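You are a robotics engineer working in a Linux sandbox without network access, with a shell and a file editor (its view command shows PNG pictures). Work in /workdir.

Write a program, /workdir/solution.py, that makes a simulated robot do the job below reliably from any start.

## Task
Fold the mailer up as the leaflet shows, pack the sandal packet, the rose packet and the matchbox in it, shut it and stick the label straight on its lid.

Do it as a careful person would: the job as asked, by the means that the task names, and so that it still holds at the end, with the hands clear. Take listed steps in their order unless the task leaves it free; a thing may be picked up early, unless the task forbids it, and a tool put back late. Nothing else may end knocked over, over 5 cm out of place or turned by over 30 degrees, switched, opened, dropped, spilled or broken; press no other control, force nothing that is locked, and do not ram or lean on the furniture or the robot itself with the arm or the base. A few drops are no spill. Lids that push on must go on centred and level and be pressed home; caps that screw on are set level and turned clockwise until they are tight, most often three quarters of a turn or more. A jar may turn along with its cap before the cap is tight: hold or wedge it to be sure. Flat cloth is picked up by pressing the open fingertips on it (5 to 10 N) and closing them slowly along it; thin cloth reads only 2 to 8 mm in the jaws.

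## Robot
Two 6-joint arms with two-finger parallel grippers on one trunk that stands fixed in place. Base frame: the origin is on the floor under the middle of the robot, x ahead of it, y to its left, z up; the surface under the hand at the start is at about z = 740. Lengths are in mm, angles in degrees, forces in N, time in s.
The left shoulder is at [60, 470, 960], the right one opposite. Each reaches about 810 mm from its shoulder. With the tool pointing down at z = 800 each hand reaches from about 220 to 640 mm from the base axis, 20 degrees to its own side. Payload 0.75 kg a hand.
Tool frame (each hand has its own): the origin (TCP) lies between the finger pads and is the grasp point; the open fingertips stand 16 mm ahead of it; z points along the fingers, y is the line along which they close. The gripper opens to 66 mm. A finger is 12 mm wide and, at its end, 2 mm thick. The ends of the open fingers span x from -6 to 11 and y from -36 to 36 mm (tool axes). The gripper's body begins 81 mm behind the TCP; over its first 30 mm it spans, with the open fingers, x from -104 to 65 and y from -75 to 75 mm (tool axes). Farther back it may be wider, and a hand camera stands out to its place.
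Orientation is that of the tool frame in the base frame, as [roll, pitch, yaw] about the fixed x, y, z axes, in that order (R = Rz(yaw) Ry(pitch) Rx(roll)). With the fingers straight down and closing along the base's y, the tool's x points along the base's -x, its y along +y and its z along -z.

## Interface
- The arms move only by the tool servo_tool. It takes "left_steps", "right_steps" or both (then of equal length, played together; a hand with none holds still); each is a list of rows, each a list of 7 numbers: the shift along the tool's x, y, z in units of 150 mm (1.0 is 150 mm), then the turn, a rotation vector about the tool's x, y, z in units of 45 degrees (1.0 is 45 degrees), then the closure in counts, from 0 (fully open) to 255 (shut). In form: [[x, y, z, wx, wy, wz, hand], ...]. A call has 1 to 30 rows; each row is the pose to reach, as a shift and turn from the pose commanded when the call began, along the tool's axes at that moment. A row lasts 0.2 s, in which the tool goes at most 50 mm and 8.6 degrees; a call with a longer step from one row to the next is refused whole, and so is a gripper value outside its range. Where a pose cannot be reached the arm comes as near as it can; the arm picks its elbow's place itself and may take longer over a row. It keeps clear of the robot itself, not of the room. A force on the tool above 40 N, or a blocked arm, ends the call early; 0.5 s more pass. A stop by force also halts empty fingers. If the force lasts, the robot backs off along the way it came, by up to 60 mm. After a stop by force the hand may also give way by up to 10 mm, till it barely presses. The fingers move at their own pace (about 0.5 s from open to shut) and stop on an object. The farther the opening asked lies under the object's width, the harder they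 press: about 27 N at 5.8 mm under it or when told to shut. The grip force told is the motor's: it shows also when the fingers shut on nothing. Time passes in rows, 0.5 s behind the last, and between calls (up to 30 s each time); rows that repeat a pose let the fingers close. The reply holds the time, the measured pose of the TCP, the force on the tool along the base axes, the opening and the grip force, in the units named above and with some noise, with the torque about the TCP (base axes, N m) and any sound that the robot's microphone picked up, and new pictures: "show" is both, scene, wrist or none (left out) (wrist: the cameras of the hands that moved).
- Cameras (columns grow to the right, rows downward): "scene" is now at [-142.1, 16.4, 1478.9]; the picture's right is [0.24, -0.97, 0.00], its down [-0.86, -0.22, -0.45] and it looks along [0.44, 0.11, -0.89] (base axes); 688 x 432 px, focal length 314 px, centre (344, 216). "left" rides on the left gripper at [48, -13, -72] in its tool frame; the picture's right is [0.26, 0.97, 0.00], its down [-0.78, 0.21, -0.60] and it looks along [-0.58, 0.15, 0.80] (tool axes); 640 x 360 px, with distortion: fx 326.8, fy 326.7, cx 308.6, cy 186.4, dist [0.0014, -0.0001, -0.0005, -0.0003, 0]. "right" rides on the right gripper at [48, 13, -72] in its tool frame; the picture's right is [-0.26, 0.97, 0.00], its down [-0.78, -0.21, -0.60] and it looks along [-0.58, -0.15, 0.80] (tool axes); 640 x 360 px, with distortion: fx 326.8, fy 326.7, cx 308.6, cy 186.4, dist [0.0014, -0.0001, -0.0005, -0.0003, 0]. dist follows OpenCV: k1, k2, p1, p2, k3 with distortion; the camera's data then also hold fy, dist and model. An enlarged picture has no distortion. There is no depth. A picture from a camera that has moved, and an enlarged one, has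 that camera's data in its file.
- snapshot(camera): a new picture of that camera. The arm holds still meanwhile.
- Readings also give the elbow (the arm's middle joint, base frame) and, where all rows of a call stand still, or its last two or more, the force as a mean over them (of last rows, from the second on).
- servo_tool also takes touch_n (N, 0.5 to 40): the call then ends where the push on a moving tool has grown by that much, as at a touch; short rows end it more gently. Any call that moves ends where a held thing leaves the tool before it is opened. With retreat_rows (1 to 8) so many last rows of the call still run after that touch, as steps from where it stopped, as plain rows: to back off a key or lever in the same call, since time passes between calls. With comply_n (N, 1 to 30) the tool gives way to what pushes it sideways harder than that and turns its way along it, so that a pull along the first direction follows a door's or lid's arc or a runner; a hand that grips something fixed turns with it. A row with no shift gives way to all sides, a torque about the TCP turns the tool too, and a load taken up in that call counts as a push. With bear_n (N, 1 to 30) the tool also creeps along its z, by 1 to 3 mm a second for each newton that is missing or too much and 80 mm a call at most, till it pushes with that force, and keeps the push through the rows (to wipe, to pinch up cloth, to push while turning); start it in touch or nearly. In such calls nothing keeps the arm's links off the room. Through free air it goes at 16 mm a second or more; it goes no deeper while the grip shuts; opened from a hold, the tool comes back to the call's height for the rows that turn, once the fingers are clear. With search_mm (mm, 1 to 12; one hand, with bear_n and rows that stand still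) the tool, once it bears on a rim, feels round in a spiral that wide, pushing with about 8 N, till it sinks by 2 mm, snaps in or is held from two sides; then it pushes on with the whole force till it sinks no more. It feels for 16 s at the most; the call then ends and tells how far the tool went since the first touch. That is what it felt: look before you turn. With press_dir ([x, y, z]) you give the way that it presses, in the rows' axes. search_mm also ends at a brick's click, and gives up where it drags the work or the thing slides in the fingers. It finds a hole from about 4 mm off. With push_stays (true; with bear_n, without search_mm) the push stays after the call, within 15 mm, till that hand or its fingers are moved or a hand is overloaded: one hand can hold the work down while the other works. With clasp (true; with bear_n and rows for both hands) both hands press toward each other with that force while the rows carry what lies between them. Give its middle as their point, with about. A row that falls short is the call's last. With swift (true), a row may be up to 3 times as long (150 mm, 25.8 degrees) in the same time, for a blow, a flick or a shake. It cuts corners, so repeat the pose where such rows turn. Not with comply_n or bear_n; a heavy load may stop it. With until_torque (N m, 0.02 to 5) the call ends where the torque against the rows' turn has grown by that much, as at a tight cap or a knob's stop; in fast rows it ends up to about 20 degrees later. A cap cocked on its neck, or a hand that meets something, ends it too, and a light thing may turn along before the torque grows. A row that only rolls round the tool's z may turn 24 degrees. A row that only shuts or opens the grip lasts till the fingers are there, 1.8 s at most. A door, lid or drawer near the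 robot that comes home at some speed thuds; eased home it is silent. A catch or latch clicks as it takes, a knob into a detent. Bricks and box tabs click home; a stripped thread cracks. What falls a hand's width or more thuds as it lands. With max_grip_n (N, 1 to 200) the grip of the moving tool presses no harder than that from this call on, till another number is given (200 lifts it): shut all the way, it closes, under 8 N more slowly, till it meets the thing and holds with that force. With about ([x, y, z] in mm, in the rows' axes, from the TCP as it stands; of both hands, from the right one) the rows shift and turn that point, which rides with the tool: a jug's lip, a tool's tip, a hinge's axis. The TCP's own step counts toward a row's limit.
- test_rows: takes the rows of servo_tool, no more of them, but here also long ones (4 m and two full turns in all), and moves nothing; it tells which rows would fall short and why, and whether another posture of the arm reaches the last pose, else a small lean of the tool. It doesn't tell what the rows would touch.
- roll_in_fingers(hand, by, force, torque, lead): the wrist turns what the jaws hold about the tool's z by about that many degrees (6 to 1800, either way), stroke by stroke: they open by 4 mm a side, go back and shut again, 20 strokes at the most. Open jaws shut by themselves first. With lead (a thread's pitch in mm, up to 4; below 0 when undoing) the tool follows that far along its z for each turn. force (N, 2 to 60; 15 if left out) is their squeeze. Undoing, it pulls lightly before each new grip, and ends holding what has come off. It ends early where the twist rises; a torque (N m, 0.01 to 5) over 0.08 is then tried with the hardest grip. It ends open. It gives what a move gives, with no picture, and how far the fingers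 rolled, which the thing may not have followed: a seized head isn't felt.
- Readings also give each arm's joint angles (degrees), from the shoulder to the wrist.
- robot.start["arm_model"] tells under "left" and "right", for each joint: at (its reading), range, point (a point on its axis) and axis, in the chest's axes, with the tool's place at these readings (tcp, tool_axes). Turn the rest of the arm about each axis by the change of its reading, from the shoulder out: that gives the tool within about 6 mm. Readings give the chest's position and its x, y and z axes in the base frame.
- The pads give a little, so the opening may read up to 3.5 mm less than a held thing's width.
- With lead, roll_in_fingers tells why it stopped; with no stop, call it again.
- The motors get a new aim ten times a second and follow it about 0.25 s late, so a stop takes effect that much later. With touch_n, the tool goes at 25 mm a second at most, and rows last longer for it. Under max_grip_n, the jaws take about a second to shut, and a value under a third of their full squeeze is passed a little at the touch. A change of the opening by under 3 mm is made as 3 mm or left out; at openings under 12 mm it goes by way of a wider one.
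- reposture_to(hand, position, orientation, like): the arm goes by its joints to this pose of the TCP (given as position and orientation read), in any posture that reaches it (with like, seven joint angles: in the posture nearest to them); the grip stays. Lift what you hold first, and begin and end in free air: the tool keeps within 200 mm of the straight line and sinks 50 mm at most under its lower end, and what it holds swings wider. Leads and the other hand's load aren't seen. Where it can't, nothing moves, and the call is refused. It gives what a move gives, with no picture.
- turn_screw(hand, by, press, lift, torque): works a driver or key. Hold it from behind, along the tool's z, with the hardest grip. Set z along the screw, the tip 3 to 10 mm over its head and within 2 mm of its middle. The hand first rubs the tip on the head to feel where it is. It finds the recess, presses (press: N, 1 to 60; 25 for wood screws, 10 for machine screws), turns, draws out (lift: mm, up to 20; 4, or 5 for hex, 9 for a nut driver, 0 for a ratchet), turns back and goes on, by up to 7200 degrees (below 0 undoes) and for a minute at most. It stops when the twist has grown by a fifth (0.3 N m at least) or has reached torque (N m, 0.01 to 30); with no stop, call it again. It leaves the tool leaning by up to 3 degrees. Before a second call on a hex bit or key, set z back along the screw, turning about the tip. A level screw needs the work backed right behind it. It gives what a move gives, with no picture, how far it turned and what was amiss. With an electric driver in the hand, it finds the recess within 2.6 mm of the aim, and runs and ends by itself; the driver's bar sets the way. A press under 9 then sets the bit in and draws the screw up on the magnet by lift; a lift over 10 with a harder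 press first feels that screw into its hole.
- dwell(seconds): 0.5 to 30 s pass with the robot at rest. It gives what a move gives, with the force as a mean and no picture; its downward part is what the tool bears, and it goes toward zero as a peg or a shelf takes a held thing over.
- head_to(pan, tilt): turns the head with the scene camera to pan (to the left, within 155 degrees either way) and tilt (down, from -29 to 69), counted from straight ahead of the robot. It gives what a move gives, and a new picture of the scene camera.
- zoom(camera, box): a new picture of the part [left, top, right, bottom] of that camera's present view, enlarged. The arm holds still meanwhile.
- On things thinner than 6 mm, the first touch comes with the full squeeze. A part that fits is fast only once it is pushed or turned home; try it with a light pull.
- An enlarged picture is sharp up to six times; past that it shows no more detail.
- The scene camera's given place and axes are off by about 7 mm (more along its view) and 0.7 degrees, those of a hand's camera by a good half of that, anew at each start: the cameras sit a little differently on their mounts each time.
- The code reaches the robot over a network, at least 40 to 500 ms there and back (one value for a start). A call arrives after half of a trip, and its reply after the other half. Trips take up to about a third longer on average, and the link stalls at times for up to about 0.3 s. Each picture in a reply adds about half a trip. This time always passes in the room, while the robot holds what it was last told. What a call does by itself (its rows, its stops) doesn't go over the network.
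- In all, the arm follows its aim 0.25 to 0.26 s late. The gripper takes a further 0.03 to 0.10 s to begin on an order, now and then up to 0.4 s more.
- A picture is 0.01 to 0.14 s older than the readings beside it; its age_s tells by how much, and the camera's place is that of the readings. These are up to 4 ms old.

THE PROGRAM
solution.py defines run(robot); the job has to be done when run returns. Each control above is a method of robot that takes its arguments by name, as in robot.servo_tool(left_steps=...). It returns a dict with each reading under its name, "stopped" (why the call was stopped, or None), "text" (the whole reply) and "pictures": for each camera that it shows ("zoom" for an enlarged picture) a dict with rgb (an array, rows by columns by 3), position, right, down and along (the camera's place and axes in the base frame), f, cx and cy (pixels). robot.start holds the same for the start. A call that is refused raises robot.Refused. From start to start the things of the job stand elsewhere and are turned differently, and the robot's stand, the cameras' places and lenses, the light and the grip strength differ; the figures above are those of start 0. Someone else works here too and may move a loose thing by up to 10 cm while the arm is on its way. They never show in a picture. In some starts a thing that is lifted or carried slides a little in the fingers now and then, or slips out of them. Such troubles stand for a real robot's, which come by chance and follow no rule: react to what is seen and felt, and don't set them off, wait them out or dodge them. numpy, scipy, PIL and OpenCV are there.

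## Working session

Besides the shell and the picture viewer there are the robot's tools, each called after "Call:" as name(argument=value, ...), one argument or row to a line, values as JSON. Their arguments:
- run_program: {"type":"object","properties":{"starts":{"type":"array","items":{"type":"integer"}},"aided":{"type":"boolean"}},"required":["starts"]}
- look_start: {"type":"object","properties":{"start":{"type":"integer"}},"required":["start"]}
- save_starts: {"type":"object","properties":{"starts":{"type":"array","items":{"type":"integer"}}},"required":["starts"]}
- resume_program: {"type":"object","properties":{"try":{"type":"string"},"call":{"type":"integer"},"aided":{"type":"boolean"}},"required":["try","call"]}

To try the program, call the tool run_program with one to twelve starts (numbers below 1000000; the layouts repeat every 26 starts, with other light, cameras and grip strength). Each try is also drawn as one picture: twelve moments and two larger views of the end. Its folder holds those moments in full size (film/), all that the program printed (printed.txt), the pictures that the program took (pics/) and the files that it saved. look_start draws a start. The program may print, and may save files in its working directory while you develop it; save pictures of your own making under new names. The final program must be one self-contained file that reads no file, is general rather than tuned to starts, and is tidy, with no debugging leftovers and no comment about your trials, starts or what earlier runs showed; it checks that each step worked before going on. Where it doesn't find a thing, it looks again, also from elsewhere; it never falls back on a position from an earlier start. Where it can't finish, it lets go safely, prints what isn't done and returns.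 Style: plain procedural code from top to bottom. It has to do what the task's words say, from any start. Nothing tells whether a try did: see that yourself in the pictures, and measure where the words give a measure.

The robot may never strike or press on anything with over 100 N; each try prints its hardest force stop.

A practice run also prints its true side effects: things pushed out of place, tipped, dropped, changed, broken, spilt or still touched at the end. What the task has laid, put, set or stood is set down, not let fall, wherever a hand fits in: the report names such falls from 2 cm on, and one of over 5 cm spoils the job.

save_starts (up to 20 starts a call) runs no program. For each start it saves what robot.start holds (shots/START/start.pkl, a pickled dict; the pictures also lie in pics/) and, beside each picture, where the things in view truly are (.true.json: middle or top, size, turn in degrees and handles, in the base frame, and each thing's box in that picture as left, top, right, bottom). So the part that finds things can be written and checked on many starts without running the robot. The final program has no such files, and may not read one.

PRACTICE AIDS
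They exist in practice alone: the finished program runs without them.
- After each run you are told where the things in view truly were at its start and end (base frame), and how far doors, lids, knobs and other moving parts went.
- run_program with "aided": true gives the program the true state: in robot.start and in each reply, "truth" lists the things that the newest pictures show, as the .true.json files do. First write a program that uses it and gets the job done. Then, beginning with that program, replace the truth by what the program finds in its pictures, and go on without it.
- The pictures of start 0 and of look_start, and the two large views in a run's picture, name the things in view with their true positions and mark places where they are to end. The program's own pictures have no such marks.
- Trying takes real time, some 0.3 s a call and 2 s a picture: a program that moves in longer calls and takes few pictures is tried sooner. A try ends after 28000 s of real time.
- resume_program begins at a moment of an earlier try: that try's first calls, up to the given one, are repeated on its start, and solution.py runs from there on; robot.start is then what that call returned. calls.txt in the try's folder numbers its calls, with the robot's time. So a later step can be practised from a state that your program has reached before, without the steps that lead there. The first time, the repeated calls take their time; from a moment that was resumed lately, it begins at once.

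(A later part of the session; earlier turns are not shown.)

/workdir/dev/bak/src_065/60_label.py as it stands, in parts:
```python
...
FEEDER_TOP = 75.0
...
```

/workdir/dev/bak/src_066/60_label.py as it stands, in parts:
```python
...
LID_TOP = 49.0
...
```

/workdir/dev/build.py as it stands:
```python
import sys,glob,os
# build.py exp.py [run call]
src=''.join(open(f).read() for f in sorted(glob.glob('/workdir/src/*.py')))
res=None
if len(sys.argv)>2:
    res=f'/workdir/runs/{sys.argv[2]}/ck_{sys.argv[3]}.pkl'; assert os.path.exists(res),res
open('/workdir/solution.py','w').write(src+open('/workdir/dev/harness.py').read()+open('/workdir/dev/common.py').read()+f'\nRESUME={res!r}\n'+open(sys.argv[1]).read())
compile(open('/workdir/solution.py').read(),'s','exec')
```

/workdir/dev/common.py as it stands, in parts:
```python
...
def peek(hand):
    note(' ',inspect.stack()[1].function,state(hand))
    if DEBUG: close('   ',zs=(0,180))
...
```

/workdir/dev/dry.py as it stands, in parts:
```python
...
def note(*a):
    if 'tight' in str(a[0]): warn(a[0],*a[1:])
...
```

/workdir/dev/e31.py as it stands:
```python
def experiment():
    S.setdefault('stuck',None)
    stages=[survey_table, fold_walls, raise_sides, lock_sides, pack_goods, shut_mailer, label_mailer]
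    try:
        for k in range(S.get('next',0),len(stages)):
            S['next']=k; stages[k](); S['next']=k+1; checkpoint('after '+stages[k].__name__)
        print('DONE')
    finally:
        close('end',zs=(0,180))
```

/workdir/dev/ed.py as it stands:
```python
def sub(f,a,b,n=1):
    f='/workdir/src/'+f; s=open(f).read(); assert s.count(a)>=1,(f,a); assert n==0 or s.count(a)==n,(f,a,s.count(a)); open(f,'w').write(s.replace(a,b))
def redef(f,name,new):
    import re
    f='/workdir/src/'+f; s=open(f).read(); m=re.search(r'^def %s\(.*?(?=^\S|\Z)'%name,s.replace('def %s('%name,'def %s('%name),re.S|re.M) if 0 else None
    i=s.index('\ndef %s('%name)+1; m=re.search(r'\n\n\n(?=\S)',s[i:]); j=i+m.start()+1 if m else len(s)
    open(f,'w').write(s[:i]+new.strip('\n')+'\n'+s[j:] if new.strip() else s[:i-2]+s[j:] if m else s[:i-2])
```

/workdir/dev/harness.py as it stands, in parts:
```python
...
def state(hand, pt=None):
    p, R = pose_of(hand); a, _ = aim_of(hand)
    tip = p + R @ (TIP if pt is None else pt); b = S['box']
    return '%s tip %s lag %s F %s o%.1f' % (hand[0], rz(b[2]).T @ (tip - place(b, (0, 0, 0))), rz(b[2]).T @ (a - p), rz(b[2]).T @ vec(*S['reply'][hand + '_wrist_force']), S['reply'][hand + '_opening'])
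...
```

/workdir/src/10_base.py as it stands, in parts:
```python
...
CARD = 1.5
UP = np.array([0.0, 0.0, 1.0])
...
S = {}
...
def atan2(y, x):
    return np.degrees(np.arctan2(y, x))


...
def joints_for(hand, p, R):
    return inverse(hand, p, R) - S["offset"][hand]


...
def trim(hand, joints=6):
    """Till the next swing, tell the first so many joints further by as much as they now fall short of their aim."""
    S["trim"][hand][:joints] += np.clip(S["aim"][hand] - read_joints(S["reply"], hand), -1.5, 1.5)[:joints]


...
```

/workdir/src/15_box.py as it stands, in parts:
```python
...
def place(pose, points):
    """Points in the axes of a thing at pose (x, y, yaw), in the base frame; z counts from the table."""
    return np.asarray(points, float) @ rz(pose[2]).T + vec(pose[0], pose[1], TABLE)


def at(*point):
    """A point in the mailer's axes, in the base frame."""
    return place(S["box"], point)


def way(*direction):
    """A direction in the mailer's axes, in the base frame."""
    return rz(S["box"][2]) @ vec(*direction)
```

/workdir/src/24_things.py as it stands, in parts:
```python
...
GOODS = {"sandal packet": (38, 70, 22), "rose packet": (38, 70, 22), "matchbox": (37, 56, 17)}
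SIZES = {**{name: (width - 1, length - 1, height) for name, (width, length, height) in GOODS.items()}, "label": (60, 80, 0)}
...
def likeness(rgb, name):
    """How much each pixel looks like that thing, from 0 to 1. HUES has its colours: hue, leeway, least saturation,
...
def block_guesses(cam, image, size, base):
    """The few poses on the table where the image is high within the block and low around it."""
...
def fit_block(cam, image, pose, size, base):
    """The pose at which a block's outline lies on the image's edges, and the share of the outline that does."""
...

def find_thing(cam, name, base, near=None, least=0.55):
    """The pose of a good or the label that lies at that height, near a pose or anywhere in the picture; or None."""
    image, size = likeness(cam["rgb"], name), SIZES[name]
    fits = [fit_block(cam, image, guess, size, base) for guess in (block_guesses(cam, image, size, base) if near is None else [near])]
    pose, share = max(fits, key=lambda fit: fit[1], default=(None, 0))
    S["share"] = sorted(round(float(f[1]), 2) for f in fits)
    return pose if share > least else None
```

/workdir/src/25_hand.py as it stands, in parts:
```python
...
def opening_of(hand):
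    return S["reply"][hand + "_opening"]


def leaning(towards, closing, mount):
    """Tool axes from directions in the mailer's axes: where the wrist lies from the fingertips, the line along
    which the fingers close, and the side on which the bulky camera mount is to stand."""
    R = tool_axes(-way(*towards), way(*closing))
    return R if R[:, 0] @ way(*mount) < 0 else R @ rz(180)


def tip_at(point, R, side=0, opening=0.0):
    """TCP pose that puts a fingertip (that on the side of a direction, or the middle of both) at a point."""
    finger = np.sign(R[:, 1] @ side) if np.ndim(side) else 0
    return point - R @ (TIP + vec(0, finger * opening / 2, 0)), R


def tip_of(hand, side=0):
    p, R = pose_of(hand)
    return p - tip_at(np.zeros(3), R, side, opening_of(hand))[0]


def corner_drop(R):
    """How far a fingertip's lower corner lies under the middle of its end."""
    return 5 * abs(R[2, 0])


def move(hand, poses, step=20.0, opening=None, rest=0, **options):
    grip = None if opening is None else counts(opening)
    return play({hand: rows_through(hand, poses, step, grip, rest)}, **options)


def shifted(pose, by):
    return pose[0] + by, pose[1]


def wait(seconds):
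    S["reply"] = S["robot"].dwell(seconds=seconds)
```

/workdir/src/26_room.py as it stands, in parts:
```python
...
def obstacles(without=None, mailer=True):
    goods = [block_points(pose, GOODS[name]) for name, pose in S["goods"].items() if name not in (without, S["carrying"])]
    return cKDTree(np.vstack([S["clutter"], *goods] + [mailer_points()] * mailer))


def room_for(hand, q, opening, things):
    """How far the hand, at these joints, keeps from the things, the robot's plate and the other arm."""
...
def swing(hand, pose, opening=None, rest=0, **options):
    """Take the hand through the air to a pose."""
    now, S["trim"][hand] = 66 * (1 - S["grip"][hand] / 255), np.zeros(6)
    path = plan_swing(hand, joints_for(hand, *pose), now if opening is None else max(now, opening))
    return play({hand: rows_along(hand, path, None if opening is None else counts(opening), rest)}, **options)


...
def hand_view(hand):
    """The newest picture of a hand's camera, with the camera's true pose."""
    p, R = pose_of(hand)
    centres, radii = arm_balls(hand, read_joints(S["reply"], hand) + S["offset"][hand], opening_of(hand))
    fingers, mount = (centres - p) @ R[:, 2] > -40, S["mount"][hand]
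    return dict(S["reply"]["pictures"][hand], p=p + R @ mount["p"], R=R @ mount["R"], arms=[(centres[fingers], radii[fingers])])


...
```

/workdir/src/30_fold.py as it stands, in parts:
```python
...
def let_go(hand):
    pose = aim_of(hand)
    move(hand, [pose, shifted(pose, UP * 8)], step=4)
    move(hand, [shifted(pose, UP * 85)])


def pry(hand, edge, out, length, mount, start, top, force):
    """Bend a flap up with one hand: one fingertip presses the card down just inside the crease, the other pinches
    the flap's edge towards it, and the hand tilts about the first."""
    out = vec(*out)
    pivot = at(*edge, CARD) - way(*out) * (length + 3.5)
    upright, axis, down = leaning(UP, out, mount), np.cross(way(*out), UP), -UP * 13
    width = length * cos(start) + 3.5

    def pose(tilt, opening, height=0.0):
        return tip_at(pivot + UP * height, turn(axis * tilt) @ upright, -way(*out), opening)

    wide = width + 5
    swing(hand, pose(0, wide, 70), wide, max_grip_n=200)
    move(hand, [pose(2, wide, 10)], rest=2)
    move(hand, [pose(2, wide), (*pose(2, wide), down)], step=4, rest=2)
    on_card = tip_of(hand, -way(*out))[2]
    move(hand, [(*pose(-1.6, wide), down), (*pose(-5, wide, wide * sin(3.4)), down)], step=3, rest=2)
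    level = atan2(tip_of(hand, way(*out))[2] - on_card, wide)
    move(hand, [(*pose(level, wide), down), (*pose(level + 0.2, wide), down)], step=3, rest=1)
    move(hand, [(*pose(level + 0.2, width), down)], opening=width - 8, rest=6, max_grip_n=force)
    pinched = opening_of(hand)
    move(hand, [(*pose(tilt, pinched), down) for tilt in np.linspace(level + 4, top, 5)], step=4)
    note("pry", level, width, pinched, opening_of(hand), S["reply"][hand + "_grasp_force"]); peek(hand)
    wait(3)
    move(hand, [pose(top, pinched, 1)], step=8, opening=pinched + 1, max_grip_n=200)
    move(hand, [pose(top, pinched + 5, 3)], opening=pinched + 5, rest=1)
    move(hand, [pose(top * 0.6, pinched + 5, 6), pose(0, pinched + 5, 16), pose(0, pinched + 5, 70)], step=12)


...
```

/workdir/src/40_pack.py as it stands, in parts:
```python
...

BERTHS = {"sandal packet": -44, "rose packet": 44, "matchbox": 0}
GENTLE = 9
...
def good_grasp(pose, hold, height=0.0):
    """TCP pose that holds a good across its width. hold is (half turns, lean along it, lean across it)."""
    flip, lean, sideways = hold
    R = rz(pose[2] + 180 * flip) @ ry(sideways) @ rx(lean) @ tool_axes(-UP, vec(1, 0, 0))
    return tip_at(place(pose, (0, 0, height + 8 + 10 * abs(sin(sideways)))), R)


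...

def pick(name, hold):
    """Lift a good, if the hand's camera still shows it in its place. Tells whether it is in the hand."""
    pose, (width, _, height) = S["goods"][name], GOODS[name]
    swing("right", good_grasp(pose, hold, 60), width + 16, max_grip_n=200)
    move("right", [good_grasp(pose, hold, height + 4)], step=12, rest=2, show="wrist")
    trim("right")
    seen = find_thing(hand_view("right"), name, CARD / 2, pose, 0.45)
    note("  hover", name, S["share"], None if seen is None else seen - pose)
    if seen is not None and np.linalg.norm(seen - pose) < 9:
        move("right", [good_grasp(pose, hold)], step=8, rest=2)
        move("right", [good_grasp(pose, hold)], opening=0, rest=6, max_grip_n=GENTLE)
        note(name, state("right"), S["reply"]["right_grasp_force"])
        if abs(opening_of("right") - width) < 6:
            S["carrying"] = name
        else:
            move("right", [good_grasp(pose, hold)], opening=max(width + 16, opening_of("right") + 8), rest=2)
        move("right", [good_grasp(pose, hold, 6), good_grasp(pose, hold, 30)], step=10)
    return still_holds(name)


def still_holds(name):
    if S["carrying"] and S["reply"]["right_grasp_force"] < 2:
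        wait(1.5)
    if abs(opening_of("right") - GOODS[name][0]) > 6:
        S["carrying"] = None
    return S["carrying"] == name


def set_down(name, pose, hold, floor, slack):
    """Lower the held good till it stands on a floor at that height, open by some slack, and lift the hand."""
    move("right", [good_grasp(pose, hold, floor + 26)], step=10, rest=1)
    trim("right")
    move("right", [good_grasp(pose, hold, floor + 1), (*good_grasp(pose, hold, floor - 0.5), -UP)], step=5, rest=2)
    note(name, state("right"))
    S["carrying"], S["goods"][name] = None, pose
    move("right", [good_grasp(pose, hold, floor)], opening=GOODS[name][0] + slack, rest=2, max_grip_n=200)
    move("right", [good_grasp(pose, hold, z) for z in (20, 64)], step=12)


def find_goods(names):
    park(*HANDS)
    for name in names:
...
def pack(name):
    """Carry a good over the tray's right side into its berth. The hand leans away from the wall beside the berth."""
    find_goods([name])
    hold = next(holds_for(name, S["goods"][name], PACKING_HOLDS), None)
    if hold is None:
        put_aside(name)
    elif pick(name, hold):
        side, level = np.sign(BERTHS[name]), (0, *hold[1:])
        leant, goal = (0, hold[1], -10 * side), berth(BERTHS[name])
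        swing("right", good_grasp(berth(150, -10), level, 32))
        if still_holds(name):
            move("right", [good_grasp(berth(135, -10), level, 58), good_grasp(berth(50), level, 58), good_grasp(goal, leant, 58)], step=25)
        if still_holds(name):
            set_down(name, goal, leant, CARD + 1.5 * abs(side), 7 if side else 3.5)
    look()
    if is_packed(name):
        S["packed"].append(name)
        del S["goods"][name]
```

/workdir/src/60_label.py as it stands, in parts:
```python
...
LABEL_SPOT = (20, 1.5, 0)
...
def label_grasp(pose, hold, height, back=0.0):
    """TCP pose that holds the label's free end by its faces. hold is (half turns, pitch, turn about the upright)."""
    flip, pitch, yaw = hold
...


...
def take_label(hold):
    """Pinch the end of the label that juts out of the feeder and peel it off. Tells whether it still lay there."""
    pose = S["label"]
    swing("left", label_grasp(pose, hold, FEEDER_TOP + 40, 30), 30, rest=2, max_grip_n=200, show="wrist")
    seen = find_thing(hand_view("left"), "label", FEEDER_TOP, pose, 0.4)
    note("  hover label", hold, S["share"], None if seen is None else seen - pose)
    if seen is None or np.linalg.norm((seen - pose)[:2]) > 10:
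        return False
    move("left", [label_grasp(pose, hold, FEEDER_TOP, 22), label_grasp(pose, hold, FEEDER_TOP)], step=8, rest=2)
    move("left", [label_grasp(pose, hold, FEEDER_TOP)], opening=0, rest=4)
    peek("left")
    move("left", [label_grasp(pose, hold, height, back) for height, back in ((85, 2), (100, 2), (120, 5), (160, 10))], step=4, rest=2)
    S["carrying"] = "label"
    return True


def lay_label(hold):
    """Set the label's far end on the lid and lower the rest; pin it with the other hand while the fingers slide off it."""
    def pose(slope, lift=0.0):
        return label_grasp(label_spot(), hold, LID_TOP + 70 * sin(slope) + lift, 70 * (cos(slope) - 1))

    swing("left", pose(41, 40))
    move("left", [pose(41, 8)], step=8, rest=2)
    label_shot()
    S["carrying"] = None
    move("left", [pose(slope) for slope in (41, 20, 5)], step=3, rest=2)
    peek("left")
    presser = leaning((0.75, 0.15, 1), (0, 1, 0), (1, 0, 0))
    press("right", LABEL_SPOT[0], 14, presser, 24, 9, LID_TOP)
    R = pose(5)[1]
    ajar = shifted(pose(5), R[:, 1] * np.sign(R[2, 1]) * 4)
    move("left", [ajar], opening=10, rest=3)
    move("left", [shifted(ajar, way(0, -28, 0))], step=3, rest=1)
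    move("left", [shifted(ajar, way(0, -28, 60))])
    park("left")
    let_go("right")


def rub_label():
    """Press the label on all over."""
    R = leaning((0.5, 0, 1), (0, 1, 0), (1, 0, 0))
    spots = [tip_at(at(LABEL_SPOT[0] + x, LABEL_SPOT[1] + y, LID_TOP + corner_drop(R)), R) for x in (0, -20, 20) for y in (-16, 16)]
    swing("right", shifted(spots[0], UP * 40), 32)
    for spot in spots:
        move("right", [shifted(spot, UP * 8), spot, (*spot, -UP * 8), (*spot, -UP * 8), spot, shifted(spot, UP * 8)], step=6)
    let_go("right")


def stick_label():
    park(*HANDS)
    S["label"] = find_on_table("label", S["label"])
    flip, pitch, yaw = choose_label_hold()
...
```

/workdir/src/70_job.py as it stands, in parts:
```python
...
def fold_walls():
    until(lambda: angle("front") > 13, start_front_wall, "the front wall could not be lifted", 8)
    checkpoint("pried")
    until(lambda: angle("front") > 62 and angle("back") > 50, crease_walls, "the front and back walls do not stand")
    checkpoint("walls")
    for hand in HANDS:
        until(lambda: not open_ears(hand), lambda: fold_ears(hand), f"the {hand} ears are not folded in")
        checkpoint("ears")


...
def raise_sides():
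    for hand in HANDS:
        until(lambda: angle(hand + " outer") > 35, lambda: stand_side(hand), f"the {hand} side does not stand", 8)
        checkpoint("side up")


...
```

```bash
cd /workdir && python3 - <<'E'
exec(open('/workdir/dev/ed.py').read())
redef('24_things.py','find_thing','''
def find_thing(cam, name, base, near=None, least=0.55):
    """The pose of a good or the label that lies at that height, near a pose or anywhere in the picture; or None.
    A good may also lie on its side."""
    image, size = likeness(cam["rgb"], name), SIZES[name]
    fits = [fit_block(cam, image, guess, size, base) for guess in (block_guesses(cam, image, size, base) if near is None else [near])]
    pose, share = max(fits, key=lambda fit: fit[1], default=(None, 0))
    if name in GOODS and 0 < share < 0.87:
        on_side = fit_block(cam, image, pose, size[::-1], base)
        pose, share = on_side if on_side[1] > max(share + 0.12, 0.7) else (pose, share)
    S["share"] = sorted(round(float(f[1]), 2) for f in fits) + [round(float(share), 2)]
    return pose if share > least else None
''')
sub('40_pack.py','BERTHS = {"sandal packet": -44, "rose packet": 44, "matchbox": 0}','BERTHS = {"sandal packet": -46, "rose packet": 0, "matchbox": 46}')
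redef('40_pack.py','pick','''
def pick(name, hold):
    """Lift a good, if the hand's camera still shows it in its place. Tells whether it is in the hand."""
    pose, (width, _, height), things = S["goods"][name], GOODS[name], obstacles(name)
    joints = joints_for("right", *good_grasp(pose, hold))
    wide = next((width + more for more in (24, 20) if room_for("right", joints, width + more, things) > 4), width + 16)
    swing("right", good_grasp(pose, hold, 60), wide, max_grip_n=200)
    move("right", [good_grasp(pose, hold, height + 4)], step=12, rest=2, show="wrist")
    seen = find_thing(hand_view("right"), name, CARD / 2, pose, 0.45)
    note("  hover", name, wide, S["share"], None if seen is None else seen - pose, state("right"))
    if seen is None or np.linalg.norm(seen - pose) > 10:
        return False
    pose = pose + (seen - pose) * (0.8, 0.8, 0.5)
    trim("right")
    move("right", [good_grasp(pose, hold, height + 2)], rest=2)
    note("  settled", state("right"))
    move("right", [good_grasp(pose, hold)], step=8, rest=2)
    move("right", [good_grasp(pose, hold)], opening=0, rest=7, max_grip_n=GENTLE)
    note(name, state("right"), S["reply"]["right_grasp_force"])
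    S["held"] = opening_of("right")
    if height - 5 < S["held"] < width + 6:
        S["carrying"] = name
    else:
        move("right", [good_grasp(pose, hold)], opening=max(wide, S["held"] + 8), rest=2)
    move("right", [good_grasp(pose, hold, 6), good_grasp(pose, hold, 30)], step=10)
    return still_holds()
''')
redef('40_pack.py','still_holds','''
def still_holds():
    if S["carrying"] and S["reply"]["right_grasp_force"] < 2:
        wait(1.5)
    if opening_of("right") < S["held"] - 8:
        S["carrying"] = None
    return S["carrying"] is not None
''')
redef('40_pack.py','set_down','''
def set_down(name, pose, hold, floor, slack):
    """Lower the held good till it stands on a floor at that height, open by some slack, and lift the hand."""
    move("right", [good_grasp(pose, hold, floor + 30)], step=10, rest=1)
    trim("right")
    move("right", [good_grasp(pose, hold, floor + 26)], rest=2)
    note("  settled", state("right"))
    move("right", [good_grasp(pose, hold, floor + 1), (*good_grasp(pose, hold, floor - 0.5), -UP)], step=5, rest=2)
    note(name, state("right"))
    S["carrying"], S["goods"][name] = None, pose
    move("right", [good_grasp(pose, hold, floor)], opening=S["held"] + slack, rest=2, max_grip_n=200)
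    move("right", [good_grasp(pose, hold, z) for z in (20, 64)], step=12)
''')
sub('40_pack.py','still_holds(name)','still_holds()',0)
sub('45_room.py','still_holds(name)','still_holds()',0)
sub('40_pack.py','CARD + 1.5 * abs(side), 7 if side else 3.5)','CARD + 1.5 * abs(side), 5.5)')
E
grep -h "packet r tip\|matchbox r tip" runs/074_start*/notes.txt | cut -c1-150 | head -40
```

```text
[38] sandal packet r tip [243.1 -98.5   7.7] lag [-0.1  1.   0.3] F [ 1.9 -1.   4. ] o36.9 7.9
[42] sandal packet r tip [333.9 208.5   6.7] lag [-0.4  0.4  0.8] F [-0.2  4.   8.2] o36.9
[76] matchbox r tip [219.1  64.    7.3] lag [-0.1  0.8  0.7] F [ 2.6 -4.3  4.1] o36.3 9.0
[80] matchbox r tip [276.9 151.6   7.1] lag [-0.2  1.5  0.4] F [-0.2  0.6  7. ] o36.3
[360] sandal packet r tip [262.9 272.1   4.9] lag [0.7 2.9 3.1] F [ 3.7 -9.8  2.5] o36.9 8.3
[366] sandal packet r tip [-44.2   3.   11. ] lag [0.1 1.  1.3] F [-2.1 -0.5  5.1] o36.9
[376] rose packet r tip [217.7 227.8   6.3] lag [1.3 2.  1.7] F [0.2 0.4 3.6] o36.9 7.8
[382] rose packet r tip [45.7  2.1 11.5] lag [-1.6  1.9  0.8] F [ 7.8 -4.7  8.2] o36.9
[400] matchbox r tip [266.7  93.6   5. ] lag [-0.   1.9  3.1] F [ 2.4 -6.   4.4] o36.3 8.9
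[405] matchbox r tip [ 0.9  2.9 11.5] lag [-0.8  1.1 -2.5] F [ 6.8 -4.2  8.9] o36.3
[38] sandal packet r tip [174.8   8.8   7.5] lag [0.2 0.9 0.5] F [0.8 0.8 1.2] o37.2 8.8
[43] sandal packet r tip [218.7 357.6   6.7] lag [-1.1  0.8  0.8] F [-1.6  4.   1.5] o37.2
[51] matchbox r tip [ 82.6 161.1   6.2] lag [-1.6  1.3  1.8] F [ 6.5 -4.7  2.9] o36.5 8.3
[55] matchbox r tip [184.5 275.2   6. ] lag [-1.9  2.9  1.6] F [-0.5  0.4  1.8] o36.5
[318] sandal packet r tip [275.5 262.4   4.7] lag [0.3 1.9 3.2] F [  3.7 -11.5   2.5] o37.2 9.2
[323] sandal packet r tip [-43.    4.9  11.4] lag [-1.  -0.8  0.9] F [-1.3 -0.   7.9] o37.2
[333] rose packet r tip [215.5  90.7   6. ] lag [0.2 2.9 2. ] F [ 1.  -3.7  2.3] o37.2 8.3
[339] rose packet r tip [43.8  2.6 11.9] lag [0.1 1.4 0.4] F [-1.6 -0.   6.3] o37.2
[349] matchbox r tip [233.  184.2   5.1] lag [0.7 1.4 2.9] F [ 0.4 -0.1  3.3] o36.5 7.3
[354] matchbox r tip [-0.8  5.6 13.5] lag [ 0.7 -1.5 -4.4] F [-0.3 -0.5 10.6] o36.5
[38] sandal packet r tip [202.5 -36.5   6. ] lag [0.6 2.1 2. ] F [ 1.2 -0.6  1.2] o37.4 7.6
[42] sandal packet r tip [278.3 274.3   7.4] lag [-0.6 -0.7  0.1] F [-0.7  3.4  2.2] o37.4
[270] sandal packet r tip [291.  244.8   3.7] lag [0.6 2.2 4.3] F [  4.8 -18.3   2.9] o37.4 5.8
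[274] sandal packet r tip [262.6   7.9   7.8] lag [ 0.4  2.  -0.3] F [-0.5  0.7  3.2] o37.4
[285] sandal packet r tip [262.2   3.8   6.7] lag [-0.7  2.   1.3] F [-1.8  2.3  4. ] o37.1 7.6
[290] sandal packet r tip [-42.7   5.3  11. ] lag [-1.3 -1.3  1.3] F [ 0.1 -0.8  4.9] o37.1
[300] rose packet r tip [269.5 179.1   6.6] lag [-0.1  1.   1.5] F [-0.9  0.5  3.8] o37.1 8.5
[305] rose packet r tip [45.4  1.8 10.8] lag [-1.3  2.2  1.4] F [ 4.9 -3.4  6.5] o37.1
[315] matchbox r tip [222.1  71.2   7.9] lag [0.3 0.8 0.1] F [ 1.3 -2.4  4. ] o36.8 8.9
[320] matchbox r tip [-3.7  6.9 17.1] lag [ 3.4 -2.6 -8. ] F [ 1.2 -1.3 13.8] o36.8
[38] rose packet r tip [170.3 226.    7.3] lag [-0.7  0.1  0.7] F [ 4.1 -3.3  4.4] o37.1 7.6
[42] rose packet r tip [253.  312.1   7.6] lag [-2.1  1.9 -0.1] F [  7.8 -10.4   4.9] o37.1
[332] sandal packet r tip [280.1  48.3   6.6] lag [-0.8  2.4  1.4] F [ 1.7 -1.7  4.6] o37.1 8.4
[337] sandal packet r tip [-41.8   3.7  11.6] lag [-2.1  0.4  0.6] F [ 9.3 -4.1  6.5] o37.1
[347] rose packet r tip [277.1 233.7   5.2] lag [1.1 1.7 2.8] F [ 1.2 -5.1  3.6] o37.1 7.9
[353] rose packet r tip [46.   3.  10.8] lag [-1.9  1.   1.4] F [ 6.  -3.2  4.8] o37.1
[363] matchbox r tip [261.2 152.8   5.4] lag [1.2 2.3 2.6] F [-0.4  1.4  3.1] o36.5 8.0
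[369] matchbox r tip [-1.2  3.3 14.7] lag [ 1.1  0.9 -5.6] F [ 6.2 -4.1 13.4] o36.5
[38] rose packet r tip [256.3  75.    6.8] lag [-1.8 -0.5  1.2] F [-0.5  0.3  4.7] o37.3 6.7
[42] rose packet r tip [270.1 314.5   4.7] lag [-1.6 -0.2  2.8] F [  8.2 -14.6   3.1] o37.3
```

```bash
cd /workdir && grep -H "stuck\|hover label" runs/074_start*/notes.txt | sed 's/runs.//; s/notes.txt//' | cut -c1-260; cat dev/common.py
```

```text
074_start1/:[477]   hover label (1, 35, 0) [0.99] [-2.1  1.6 -0.1]
074_start1/:[506] stuck [0.78] [-5.3 -2.3  1.3] {'name': 'label', 'centre': [416.0, -27.0, 788.0], 'size': [60.0, 80.0, 0.0], 'yaw': -87.0, 'tilt': 2, 'foot_top_z': [786.0, 790.0]}
074_start10/:[425]   hover label (0, 55, 0) [0.65] [4.  0.2 0.6]
074_start10/:[453] stuck [1.0] [-3.9  4.1  0.4] {'name': 'label', 'centre': [429.0, -19.0, 789.0], 'size': [60.0, 80.0, 0.0], 'yaw': -90.0, 'tilt': 2, 'foot_top_z': [788.0, 790.0]}
074_start11/:[391]   hover label (0, 35, 0) [0.96] [-0.9 -2.   0.3]
074_start11/:[419] stuck [1.0] [-2.4 -0.9 -0.2] {'name': 'label', 'centre': [417.0, -15.0, 789.0], 'size': [60.0, 80.0, 0.0], 'yaw': -91.0, 'tilt': 2, 'foot_top_z': [787.0, 790.0]}
074_start19/:[410]   hover label (1, 35, 0) [0.99] [1.8 1.4 0.5]
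074_start19/:[439] stuck [1.0] [-3.4  6.8  0.9] {'name': 'label', 'centre': [425.0, -27.0, 791.0], 'size': [60.0, 80.0, 0.0], 'yaw': -90.0, 'tilt': 0, 'foot_top_z': [790.0, 791.0]}
074_start2/:[413]   hover label (1, 35, 0) [0.96] [-0.5  1.3  0.9]
074_start2/:[442] stuck [1.0] [-0.4  0.6 -0.2] {'name': 'label', 'centre': [417.0, -22.0, 789.0], 'size': [60.0, 80.0, 0.0], 'yaw': -89.0, 'tilt': 2, 'foot_top_z': [787.0, 790.0]}
074_start21/:[410]   hover label (1, 35, 0) [0.96] [0.8 1.3 0.8]
074_start21/:[440] stuck [1.0] [-4.5  0.7  0.6] {'name': 'label', 'centre': [420.0, -15.0, 789.0], 'size': [60.0, 80.0, 0.0], 'yaw': -88.0, 'tilt': 2, 'foot_top_z': [787.0, 790.0]}
074_start22/:[405]   hover label (1, 35, 0) [0.94] [-3.4  0.9  0.2]
074_start22/:[434] stuck [1.0] [-4.6 -0.7  0.1] {'name': 'label', 'centre': [423.0, -19.0, 789.0], 'size': [60.0, 80.0, 0.0], 'yaw': -90.0, 'tilt': 2, 'foot_top_z': [788.0, 790.0]}
074_start6/:[464]   hover label (1, 35, 0) [0.92] [-1.1  1.9  0.9]
074_start6/:[493] stuck [1.0] [-3.3 -1.5  1. ] {'name': 'label', 'centre': [412.0, -13.0, 789.0], 'size': [60.0, 80.0, 0.0], 'yaw': -90.0, 'tilt': 2, 'foot_top_z': [787.0, 790.0]}
074_start7/:[403]   hover label (1, 40, -5) [0.99] [-1.8  0.4 -0.2]
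074_start7/:[433] stuck [1.0] [-2.2  0.  -3. ] {'name': 'label', 'centre': [417.0, -13.0, 789.0], 'size': [60.0, 80.0, 0.0], 'yaw': -92.0, 'tilt': 2, 'foot_top_z': [787.0, 790.0]}
LONG={'front':'front wall','back':'back wall','tuck':'tuck flap','lid':'lid',**{h+' '+a:h+' '+b for h in HANDS for a,b in (('front ear','front ear'),('back ear','back ear'),('outer','outer wall'),('top','wall top'),('inner','inner wall'),('wing','lid wing'))}}
def ang(name):
    t=truth().get('mailer '+LONG[name]); return t['now'] if t else np.nan
def close(tag,xs=(-190,190),ys=(-110,150),zs=(0,120)):
    c=zoom_on([at(x,y,z) for x in xs for y in ys for z in zs]); note(tag,angles()); return c
def true_box():
    T=truth(); m=T['mailer']; x0=vec(m['centre'][0],m['centre'][1],m['yaw']); P=[(vec(0,0,0),vec(*m['centre']))]; A=[]
    for n,loc,ax in (('front wall',(0,-50.9,0),(-1,0,0)),('back wall',(0,50.9,0),(1,0,0)),('left outer wall',(-85.7,0,0),(0,1,0)),('right outer wall',(85.7,0,0),(0,-1,0))):
        t=T.get('mailer '+n)
        if t: P.append((vec(*loc),vec(*t['pivot']))); A.append((vec(*ax),vec(*t['axis'])))
    return least_squares(lambda x:np.concatenate([(place(x,a)-b)[:2] for a,b in P]+[(rz(x[2])@a-b)[:2]*100 for a,b in A]+[[x[2]-x0[2]]]),x0).x
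def follow_truth():
    if 'mailer' not in truth(): note('no truth'); return
    S.setdefault('bias',S['box']-true_box()); S['box']=true_box()+S['bias']
    S.setdefault('angles',{}).update({n:ang(n) for n in LONG if ang(n)==ang(n)})
def mf(p): return rz(S['box'][2]).T@(p-at(0,0,0))
def true_good(n):
    t=truth().get(n); 
    if not t: return None
    return vec(t['centre'][0],t['centre'][1],t['yaw'])+vec(*S['bias'][:2],0)
def goods_in_box():
    T=truth(); return {n[:4]:(mf(vec(*T[n]['centre']))+rz(S['box'][2]).T@vec(*S['bias'][:2],0)).round().tolist()+[round(wrap(T[n]['yaw']-S['box'][2],180)),T[n]['tilt']] for n in GOODS if n in T}
def label_shot(r=75):
    p=tip_of('left')+vec(30,0,-20); c=zoom_on([p+vec(x,y,0) for x in (-r,r) for y in (-r,r)]); t=truth().get('label'); note('label',t and (t['centre'],t['yaw'],t['tilt'],t['size'])); return c
def angles_now(): return angles()
def abbr(n): return ''.join(w[0] for w in n.split()) if ' ' in n else n
def seen_against_truth(doubts):
    T=truth(); o='%s '%S['box']
    if 'mailer' in T:
        S.setdefault('bias',S['box']-true_box()); e=S['box']-true_box()-S['bias']; e[2]=wrap(e[2])
        if abs(e).max()>1: o+='ERR%s '%e
        if T['mailer']['tilt']: o+='TILT%d '%T['mailer']['tilt']
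    return o+' '.join('%s=%d%s'%(abbr(n),round(S['angles'][n]),'' if abs(ang(n)-S['angles'][n])<2 else '?' if ang(n)!=ang(n) else '(%d)'%ang(n)) for n in doubts if doubts[n]>2 or abs(ang(n)-S['angles'][n])>3)
def thing_against_truth(n,pose):
    t=truth().get(n)
    if pose is None or not t: return pose
    e=pose-vec(*t['centre'][:2],t['yaw']); e[2]=wrap(e[2],180); return '%s err %s'%(pose,e)
DEBUG=False
def peek(hand):
    note(' ',inspect.stack()[1].function,state(hand))
    if DEBUG: close('   ',zs=(0,180))
import inspect
```

```bash
cd /workdir && cat dev/tr.py | head -20; for s in 19 1 10; do echo == $s; python3 dev/tr.py 074_start$s 375 520 lid,tuck 2>/dev/null | awk '{k=$0; sub(/^[0-9]+ +[a-z_]+ */,"",k); if (k!=p) print; p=k}' | cut -c1-100 | tail -32; done
```

```text
# tr.py RUN_START first last [keys] : true angles call by call
import pickle,sys
AB={'front wall':'F','back wall':'B','lid':'lid','tuck flap':'tuck'}
def short(n): n=n[7:]; return AB.get(n,''.join(w[0] for w in n.split()))
def table(run,a,b,keys=None):
    for e in pickle.load(open(f'/workdir/runs/{run}/log.pkl','rb'))['log']:
        if a<=e['n']<=b:
            T={short(t['name']):round(t['now']) for t in e['reply'].get('truth',[]) if 'now' in t}
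            yield e,{k:v for k,v in T.items() if not keys or k in keys}
if __name__=='__main__':
    last=None
    for e,T in table(sys.argv[1],int(sys.argv[2]),int(sys.argv[3]),sys.argv[4].split(',') if len(sys.argv)>4 else None):
        s=' '.join('%s%d'%kv for kv in sorted(T.items()))
        if s!=last and s: print(e['n'],s,end=' | ')
        last=s
    print()
== 19
375 lid-1 tuck0 | 376 lid0 tuck0 | 378 lid0 tuck98 | 381 lid0 tuck100 | 383 lid0 tuck102 | 384 lid0 
== 1
378 lid0 tuck0 | 379 lid0 | 380 lid0 tuck0 | 381 lid0 | 384 lid0 tuck0 | 402 lid0 | 407 lid0 tuck0 |
== 10
375 lid-1 tuck0 | 377 lid0 tuck0 | 378 lid-6 tuck0 | 379 lid-7 tuck0 | 386 lid-1 tuck0 | 390 lid-1 t
```

```bash
cd /workdir && for s in 19 1 10 2; do echo == $s; python3 dev/tr.py 074_start$s 383 520 lid,tuck | tr '|' '\n' | tail -14 | tr '\n' '|'; echo; done; grep -A60 "checkpoint wings" runs/074_start19/notes.txt | cut -c1-170 | tail -32
```

```text
== 19
 398 lid91 tuck89 | 404 lid88 | 405 lid88 tuck91 | 410 lid88 | 414 lid88 tuck91 | 417 lid91 tuck88 | 420 lid92 tuck88 | 426 lid88 tuck91 | 429 lid89 tuck91 | 430 lid91 tuck88 | 431 lid91 tuck89 | 432 lid91 tuck88 | 433 lid89 tuck90 | |
== 1
 456 lid73 tuck102 | 457 lid85 tuck94 | 458 lid91 tuck89 | 465 lid91 tuck89 | 472 lid88 tuck91 | 478 lid88 | 481 lid88 tuck91 | 484 lid91 tuck88 | 493 lid88 tuck91 | 496 lid90 tuck89 | 497 lid91 tuck88 | 499 lid89 tuck91 | 501 lid91 tuck88 | |
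== 10
 402 lid-2 tuck131 | 403 lid-1 tuck132 | 404 lid72 tuck131 | 405 lid72 tuck102 | 406 lid85 tuck95 | 407 lid91 tuck89 | 408 lid91 tuck88 | 414 lid91 tuck88 | 421 lid90 tuck90 | 429 lid90 tuck90 | 432 lid91 tuck88 | 440 lid91 tuck89 | 443 lid91 tuck88 | |
== 2
 389 lid-1 tuck128 | 390 lid-1 tuck130 | 391 lid71 tuck130 | 392 lid72 tuck102 | 393 lid85 tuck94 | 394 lid91 tuck88 | 401 lid91 tuck88 | 408 lid92 tuck88 | 413 lid92 tuck88 | 416 lid92 | 417 lid92 tuck88 | 424 lid91 tuck88 | 436 lid92 tuck88 | |
[373] == checkpoint wings [375, -12, 741] y-90 t0 wR=91
[378]   turn_tuck r tip [ 27.5  48.8 146. ] lag [2.3 2.7 0.1] F [ 4.8 -2.7 10.8] o0.8
[381]   take_corner l tip [-14.7  49.8 144.9] lag [-0.1 -0.6 -1.5] F [0.6 2.3 6.5] o33.2
[385]   take_corner l tip [-13.4  47.3 132.5] lag [-1.5  2.7 -0.7] F [0.5 0.5 5.7] o27.5
[388]   lower_lid l tip [-14.8 -22.9  56.9] lag [-0.2 -3.1 -0.5] F [-12.7  -3.7   3.9] o25.4
[389]   lower_lid l tip [-16.8 -44.3  62.4] lag [ 1.8 -2.6  1.1] F [-14.5  -6.1   1.9] o52.1
[390]   lower_lid l tip [-15.7 -46.1  57.5] lag [ 0.7 -2.7 -0.6] F [-16.6  -9.4   2.4] o51.8
[391]   lower_lid l tip [-16.  -46.5  50.8] lag [ 1.  -2.5  2.2] F [ 8.5  4.9 11.3] o51.6
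[396] look 1.0 [364.8  -7.7 -88.8] 
[397]   lid step 0.01 [365, -8, 741] y-90 t0 
[397] == checkpoint shut [365, -8, 741] y-90 t0 
[397] == checkpoint after shut_mailer [365, -8, 741] y-90 t0 
[407] look 1.0 [419.5  -8.7 -89.9] 
[407] slid [364.8  -7.7 -88.8] [418.   -7.7 -90. ] [ 1.5 -1.1  0.1]
[407] == checkpoint slid [419, -10, 741] y-91 t0 
[408] label [1.0] [511.9 261.5 -91.4] err [-3.1  2.5  0.6]
[410]   hover label (1, 35, 0) [0.99] [1.8 1.4 0.5]
[412]   take_label l tip [-267.8   61.7   75.4] lag [-2.9  1.  -0.4] F [-5.2 -7.3  5.5] o3.0
[416] label ([433.0, -28.0, 823.0], -90.0, 40, [60.0, 80.0, 0.0])
[417]   lay_label l tip [ 20.  -25.1  58.9] lag [ 0.  -3.1 -3.7] F [-0.7  0.3  6.3] o0.0
[438] look 1.0 [418.9  -9.  -89.7] 
[439] stuck [1.0] [-3.4  6.8  0.9] {'name': 'label', 'centre': [425.0, -27.0, 791.0], 'size': [60.0, 80.0, 0.0], 'yaw': -90.0, 'tilt': 0, 'foot_top_z': [790.0, 791.0]}
[439] == checkpoint labelled [419, -10, 741] y-91 t0 
[439] == checkpoint after label_mailer [419, -10, 741] y-91 t0 
[440] end [419, -10, 741] y-91 t0 
```

```bash
cd /workdir && python3 - <<'E'
exec(open('/workdir/dev/ed.py').read())
sub('40_pack.py','BERTHS = {"sandal packet": -46, "rose packet": 0, "matchbox": 46}','BERTHS = {"sandal packet": -45, "rose packet": 0, "matchbox": 45}')
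sub('30_fold.py','''    level = atan2(tip_of(hand, way(*out))[2] - on_card, wide)
''','''    level = atan2(tip_of(hand, way(*out))[2] - on_card, wide)
    if level < -3.2:  # the outer fingertip is beyond the table's edge
        level = -1.5
''')
sub('70_job.py','"the front wall could not be lifted", 8)','"the front wall could not be lifted", 12)')
sub('70_job.py','side does not stand", 8)','side does not stand", 12)')
sub('60_label.py','''    move("left", [label_grasp(pose, hold, FEEDER_TOP, 22), label_grasp(pose, hold, FEEDER_TOP)], step=8, rest=2)
''','''    pose = (pose + seen) / 2
    move("left", [label_grasp(pose, hold, FEEDER_TOP, 22)], step=8, rest=2)
    trim("left", 1)
    move("left", [label_grasp(pose, hold, FEEDER_TOP)], step=8, rest=2)
''')
sub('60_label.py','''    move("left", [pose(41, 8)], step=8, rest=2)
''','''    move("left", [pose(41, 12)], step=8, rest=2)
    trim("left")
    move("left", [pose(41, 8)], rest=2)
    peek("left")
''')
redef('60_label.py','rub_label','''
def rub_label():
    """Press the label on all over, and last the lid's front beside it."""
    R = leaning((0.5, 0, 1), (0, 1, 0), (1, 0, 0))
    spots = [(LABEL_SPOT[0] + x, LABEL_SPOT[1] + y) for x in (0, 20, -20) for y in (16, -16)] + [(-25, -22)]
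    poses = [tip_at(at(x, y, LID_TOP + corner_drop(R)), R) for x, y in spots]
    swing("right", shifted(poses[0], UP * 40), 32)
    for before, pose in zip(poses[:1] + poses, poses):
        lift = [] if pose is before else [before, shifted(before, UP * 8)]
        move("right", lift + [shifted(pose, UP * 8), pose, (*pose, -UP * 8)], step=6, rest=1)
    wait(6)
    let_go("right")
''')
E
grep -h "^\[[0-9]*\] pry" runs/07[34]_start*/notes.txt | awk '{print $3}' | sort -n | tr '\n' ' '; cat dev/d2.py; cat dev/dry.py
```

```text
-5.7 -5.6 -5.5 -5.27 -5.24 -5.06 -4.91 -2.26 -2.24 -2.23 -2.21 -2.16 -2.14 -2.12 -2.09 -2.08 -2.06 -2.03 -2.03 -2.03 -2.01 -2.01 -2.01 -2.01 -1.98 -1.96 -1.95 -1.95 -1.94 -1.94 -1.93 -1.93 -1.93 -1.93 -1.91 -1.91 -1.89 -1.89 -1.88 -1.88 -1.87 -1.86 -1.86 -1.86 -1.85 -1.85 -1.84 -1.83 -1.81 -1.81 -1.79 -1.77 -1.77 -1.76 -1.76 -1.76 -1.76 -1.75 -1.75 -1.75 -1.74 -1.74 -1.73 -1.72 -1.72 -1.72 -1.71 -1.7 -1.69 -1.68 -1.68 -1.68 -1.66 -1.66 -1.66 -1.65 -1.65 -1.64 -1.63 -1.63 -1.62 -1.62 -1.62 -1.61 -1.6 -1.6 -1.59 -1.59 -1.58 -1.57 -1.56 -1.55 -1.54 -1.5 -1.48 -1.48 -1.47 -1.46 -1.44 -1.42 -1.41 -1.3 -1.3 -1.28 -1.26 # dry setting-out and packing on the 26 layouts
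__name__='x'; exec(open('/workdir/dev/dry.py').read())
import time
L=pickle.load(open('/workdir/dev/layouts.pkl','rb'))
def tp(t): return vec(*t['centre'][:2],t['yaw'])
def note(*a):
    if 'tight' in str(a[0]): warn(a[0],*a[1:])
    if a[0]=='  hover label': print('   ',*a[:2])
    if a[0] in('aside','route') and len(sys.argv)>2: print('   ',*a)
def layout(k):
    load_ck('/workdir/runs/066_start1/ck_34.pkl'); T=L[k]; seen.clear(); ROWS.clear(); fake()
    S['box']=tp(T['mailer']); S['label']=tp(T['label']); S['goods']={n:tp(T[n]) for n in GOODS}
    far=np.vstack([mailer_points()]+[block_points(p,GOODS[n]) for n,p in S['goods'].items()]); far=max(605,far[far[:,1]>-200,0].max()+10)
    py=T['green pot']['centre'][1] if 'green pot' in T else -360 ; px=T['green pot']['centre'][0] if 'green pot' in T else 330
    S['clutter']=np.vstack([block_points(S['label'],(120,118,75),(0,42,0)),block_points(S['label'],(60,24,1),(0,-28,75)),block_points(vec(px,py-70,0),(50,195,46)),block_points(vec(px+185,py-40,0),(165,90,46)),block_points(vec(far+20,40,0),(40,440,46))])
res={}
for k in eval(sys.argv[1]):
    layout(k); t=time.time(); print(k)
    try:
        set_out(); res[k]=(dict(S['goods']),S['work'],S['clutter'])
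        print('   work',S['work'],round(work_room(S['work'],cKDTree(S['clutter']))),dict(ROWS),round(time.time()-t))
        S['angles'].update({n:90. for n in PANELS if n not in('lid','tuck','left wing','right wing')})
        S['locked']=list(HANDS); pack_goods(); S['angles'].update({n:90. for n in PANELS}); label_mailer()
    except Failed as e: print('   FAILED',e,[f.name for f in traceback.extract_tb(e.__traceback__)],S['box'])
# dry.py : run the built solution.py against a perfect fake robot; report joint limits and clearances
import sys,pickle,builtins,inspect,collections
src=open('/workdir/solution.py').read(); exec(src)
def load_ck(f):
    S.clear(); S.update(clicks=0,locked=[],packed=[],stuck=None); S.update(pickle.load(open(f,'rb'))); S.pop("bias",None); S.setdefault("trim",{h:np.zeros(6) for h in HANDS})
seen=set(); SWEPT=[]; ROWS=collections.Counter()
def where(): return '<'.join(f.function for f in inspect.stack(0)[2:] if f.function not in('<module>','move','play','<lambda>','until','experiment','warn'))
def warn(key,*a):
    k=(key,where())
    if k not in seen: seen.add(k); print(' ',k[1],key,*a)
def play(rows,show='none',**o):
    rows=paced({h:led(h,p) for h,p in rows.items()}); n=max(len(r) for r in rows.values()); worst={}; ROWS['rows']+=n; ROWS['calls']+=(n+29)//30
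    def bad(key,v,*a):
        if key not in worst or v<worst[key][0]: worst[key]=(round(float(v),1),*a)
    fixed=cKDTree(np.vstack([S['clutter'],[(0,0,-999)]])); transit='swing' in where()
    for k in range(n):
        for h,path in rows.items():
            r=path[min(k,len(path)-1)]; q=r['command']
            for name,v in r.items(): S[name][h]=v
            m=np.minimum(q-JOINT_LOW,JOINT_HIGH-q); m[2]=q[2]-20; m[4]=q[4]-6
            if m.min()<2: bad(h+' joint%d'%m.argmin(),m.min(),q.round(0))
        sp={h:balls_now(h) for h in HANDS}
        d=(np.linalg.norm(sp['left'][0][:,None]-sp['right'][0],axis=2)-sp['left'][1][:,None]-sp['right'][1]).min()
        if d<6: bad('hands',d)
        for h in rows:
            c,r=sp[h]; big=(r>12)&(r!=24)
            if (c[big,2]-r[big]).min()<TABLE+8: bad(h+' table',(c[big,2]-r[big]).min()-TABLE)
            d=(np.hypot(np.maximum(c[:,0]-190,0),np.maximum(c[:,2]-830,0))-r).min()
            if d<3: bad(h+' plate',d)
            d=(fixed.query(c)[0]-r).min()
            if d<3: bad(h+' clutter',d)
            if not transit: SWEPT.append(np.c_[(c-at(0,0,0))@rz(S['box'][2]),r])
    for k,v in worst.items(): warn(k,*v)
    if 'roll_side' in where(): S['clicks']+=1
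    fake()
def fake():
    r={'stopped':None}
    for h in HANDS:
        p,R=forward(h,S['aim'][h]); r.update({h+'_position':p,h+'_orientation':Rotation.from_matrix(R).as_euler('xyz',degrees=True),h+'_opening':37 if S['carrying'] or (h=='right' and S['grip'][h]==255 and 'pick' in where()) else 66*(1-S['grip'][h]/255),h+'_grasp_force':9,h+'_wrist_force':[0,0,0]})
    S['reply']=r
for f in 'label_shot zoom_on close checkpoint follow_truth wait calibrate shot peek hand_view state'.split(): globals()[f]=lambda *a,**k:None
def note(*a):
    if 'tight' in str(a[0]): warn(a[0],*a[1:])
def look(doubts=None):
    park(*HANDS); S['angles'].update({n:a for n,(a,_) in (doubts or {}).items()})
def find_on_table(name,near=None): return S['label'] if name=='label' else S['goods'][name]
def find_thing(cam,name,base,near=None,least=0): S['share']=1; return near
def is_packed(name): return np.linalg.norm((S['goods'][name]-S['box'])[:2])<60
def scene_view(*a): return None
def lid_is_shut(): return True
def fit_mailer(cam,pose,angles,doubts): return pose,angles,1
def angles(r=None): return ''
def ang(n): return np.nan
DRY=True
if __name__=='__main__':
    load_ck(RESUME)
    if len(sys.argv)>1: S['box']=vec(*map(float,sys.argv[1:4]))
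    fake(); experiment(); print('dry run done',dict(ROWS))
```

```bash
cd /workdir && python3 - <<'E'
exec(open('/workdir/dev/ed.py').read())
sub('30_fold.py','        level = -1.5\n','        level = -1.7\n')
E
python3 dev/build.py dev/e31.py && (python3 dev/d2.py "range(0,13)" > /tmp/d2a.txt 2>&1 & python3 dev/d2.py "range(13,26)" > /tmp/d2b.txt 2>&1; wait); cat /tmp/d2a.txt /tmp/d2b.txt | grep -v "work \[" | grep -v "hover label" | cut -c1-150 | tr '\n' ';' | cut -c1-6000
```

```text
0;  pick<pack<pack_goods right clutter 2.1;  take_label<stick_label<label_mailer left clutter -1.1;1;  take_label<stick_label<label_mailer left clutter -1.1;2;  take_label<stick_label<label_mailer left clutter -1.1;3;  take_label<stick_label<label_mailer left clutter -1.7;4;  take_label<stick_label<label_mailer left clutter -0.5;5;  take_label<stick_label<label_mailer left clutter -1.1;6;  swing<put_aside<<genexpr><clear_the_way<set_out right clutter 2.8;  set_down<put_aside<<genexpr><clear_the_way<set_out right clutter 2.9;  pick<pack<pack_goods right clutter 2.6;  take_label<stick_label<label_mailer left clutter -1.1;7;  take_label<stick_label<label_mailer left clutter -1.7;8;  take_label<stick_label<label_mailer left clutter -0.5;9;  take_label<stick_label<label_mailer left clutter -1.1;10;  take_label<stick_label<label_mailer left clutter -0.6;11;  take_label<stick_label<label_mailer left clutter -1.1;12;  take_label<stick_label<label_mailer left clutter -1.1;13;  take_label<stick_label<label_mailer left clutter -1.1;14;  take_label<stick_label<label_mailer left clutter -1.1;15;  pick<put_aside<pack<pack_goods right clutter 1.8;  take_label<stick_label<label_mailer left clutter -0.5;16;  take_label<stick_label<label_mailer left clutter -1.1;17;  take_label<stick_label<label_mailer left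 clutter -1.1;18;  take_label<stick_label<label_mailer left clutter -1.1;19;  take_label<stick_label<label_mailer left clutter -1.1;20;  take_label<stick_label<label_mailer left clutter -1.1;21;  take_label<stick_label<label_mailer left clutter -1.1;22;  take_label<stick_label<label_mailer left clutter -1.1;23;  take_label<stick_label<label_mailer left clutter -1.1;24;  take_label<stick_label<label_mailer left clutter -1.1;25;  take_label<stick_label<label_mailer left clutter -1.1;
```

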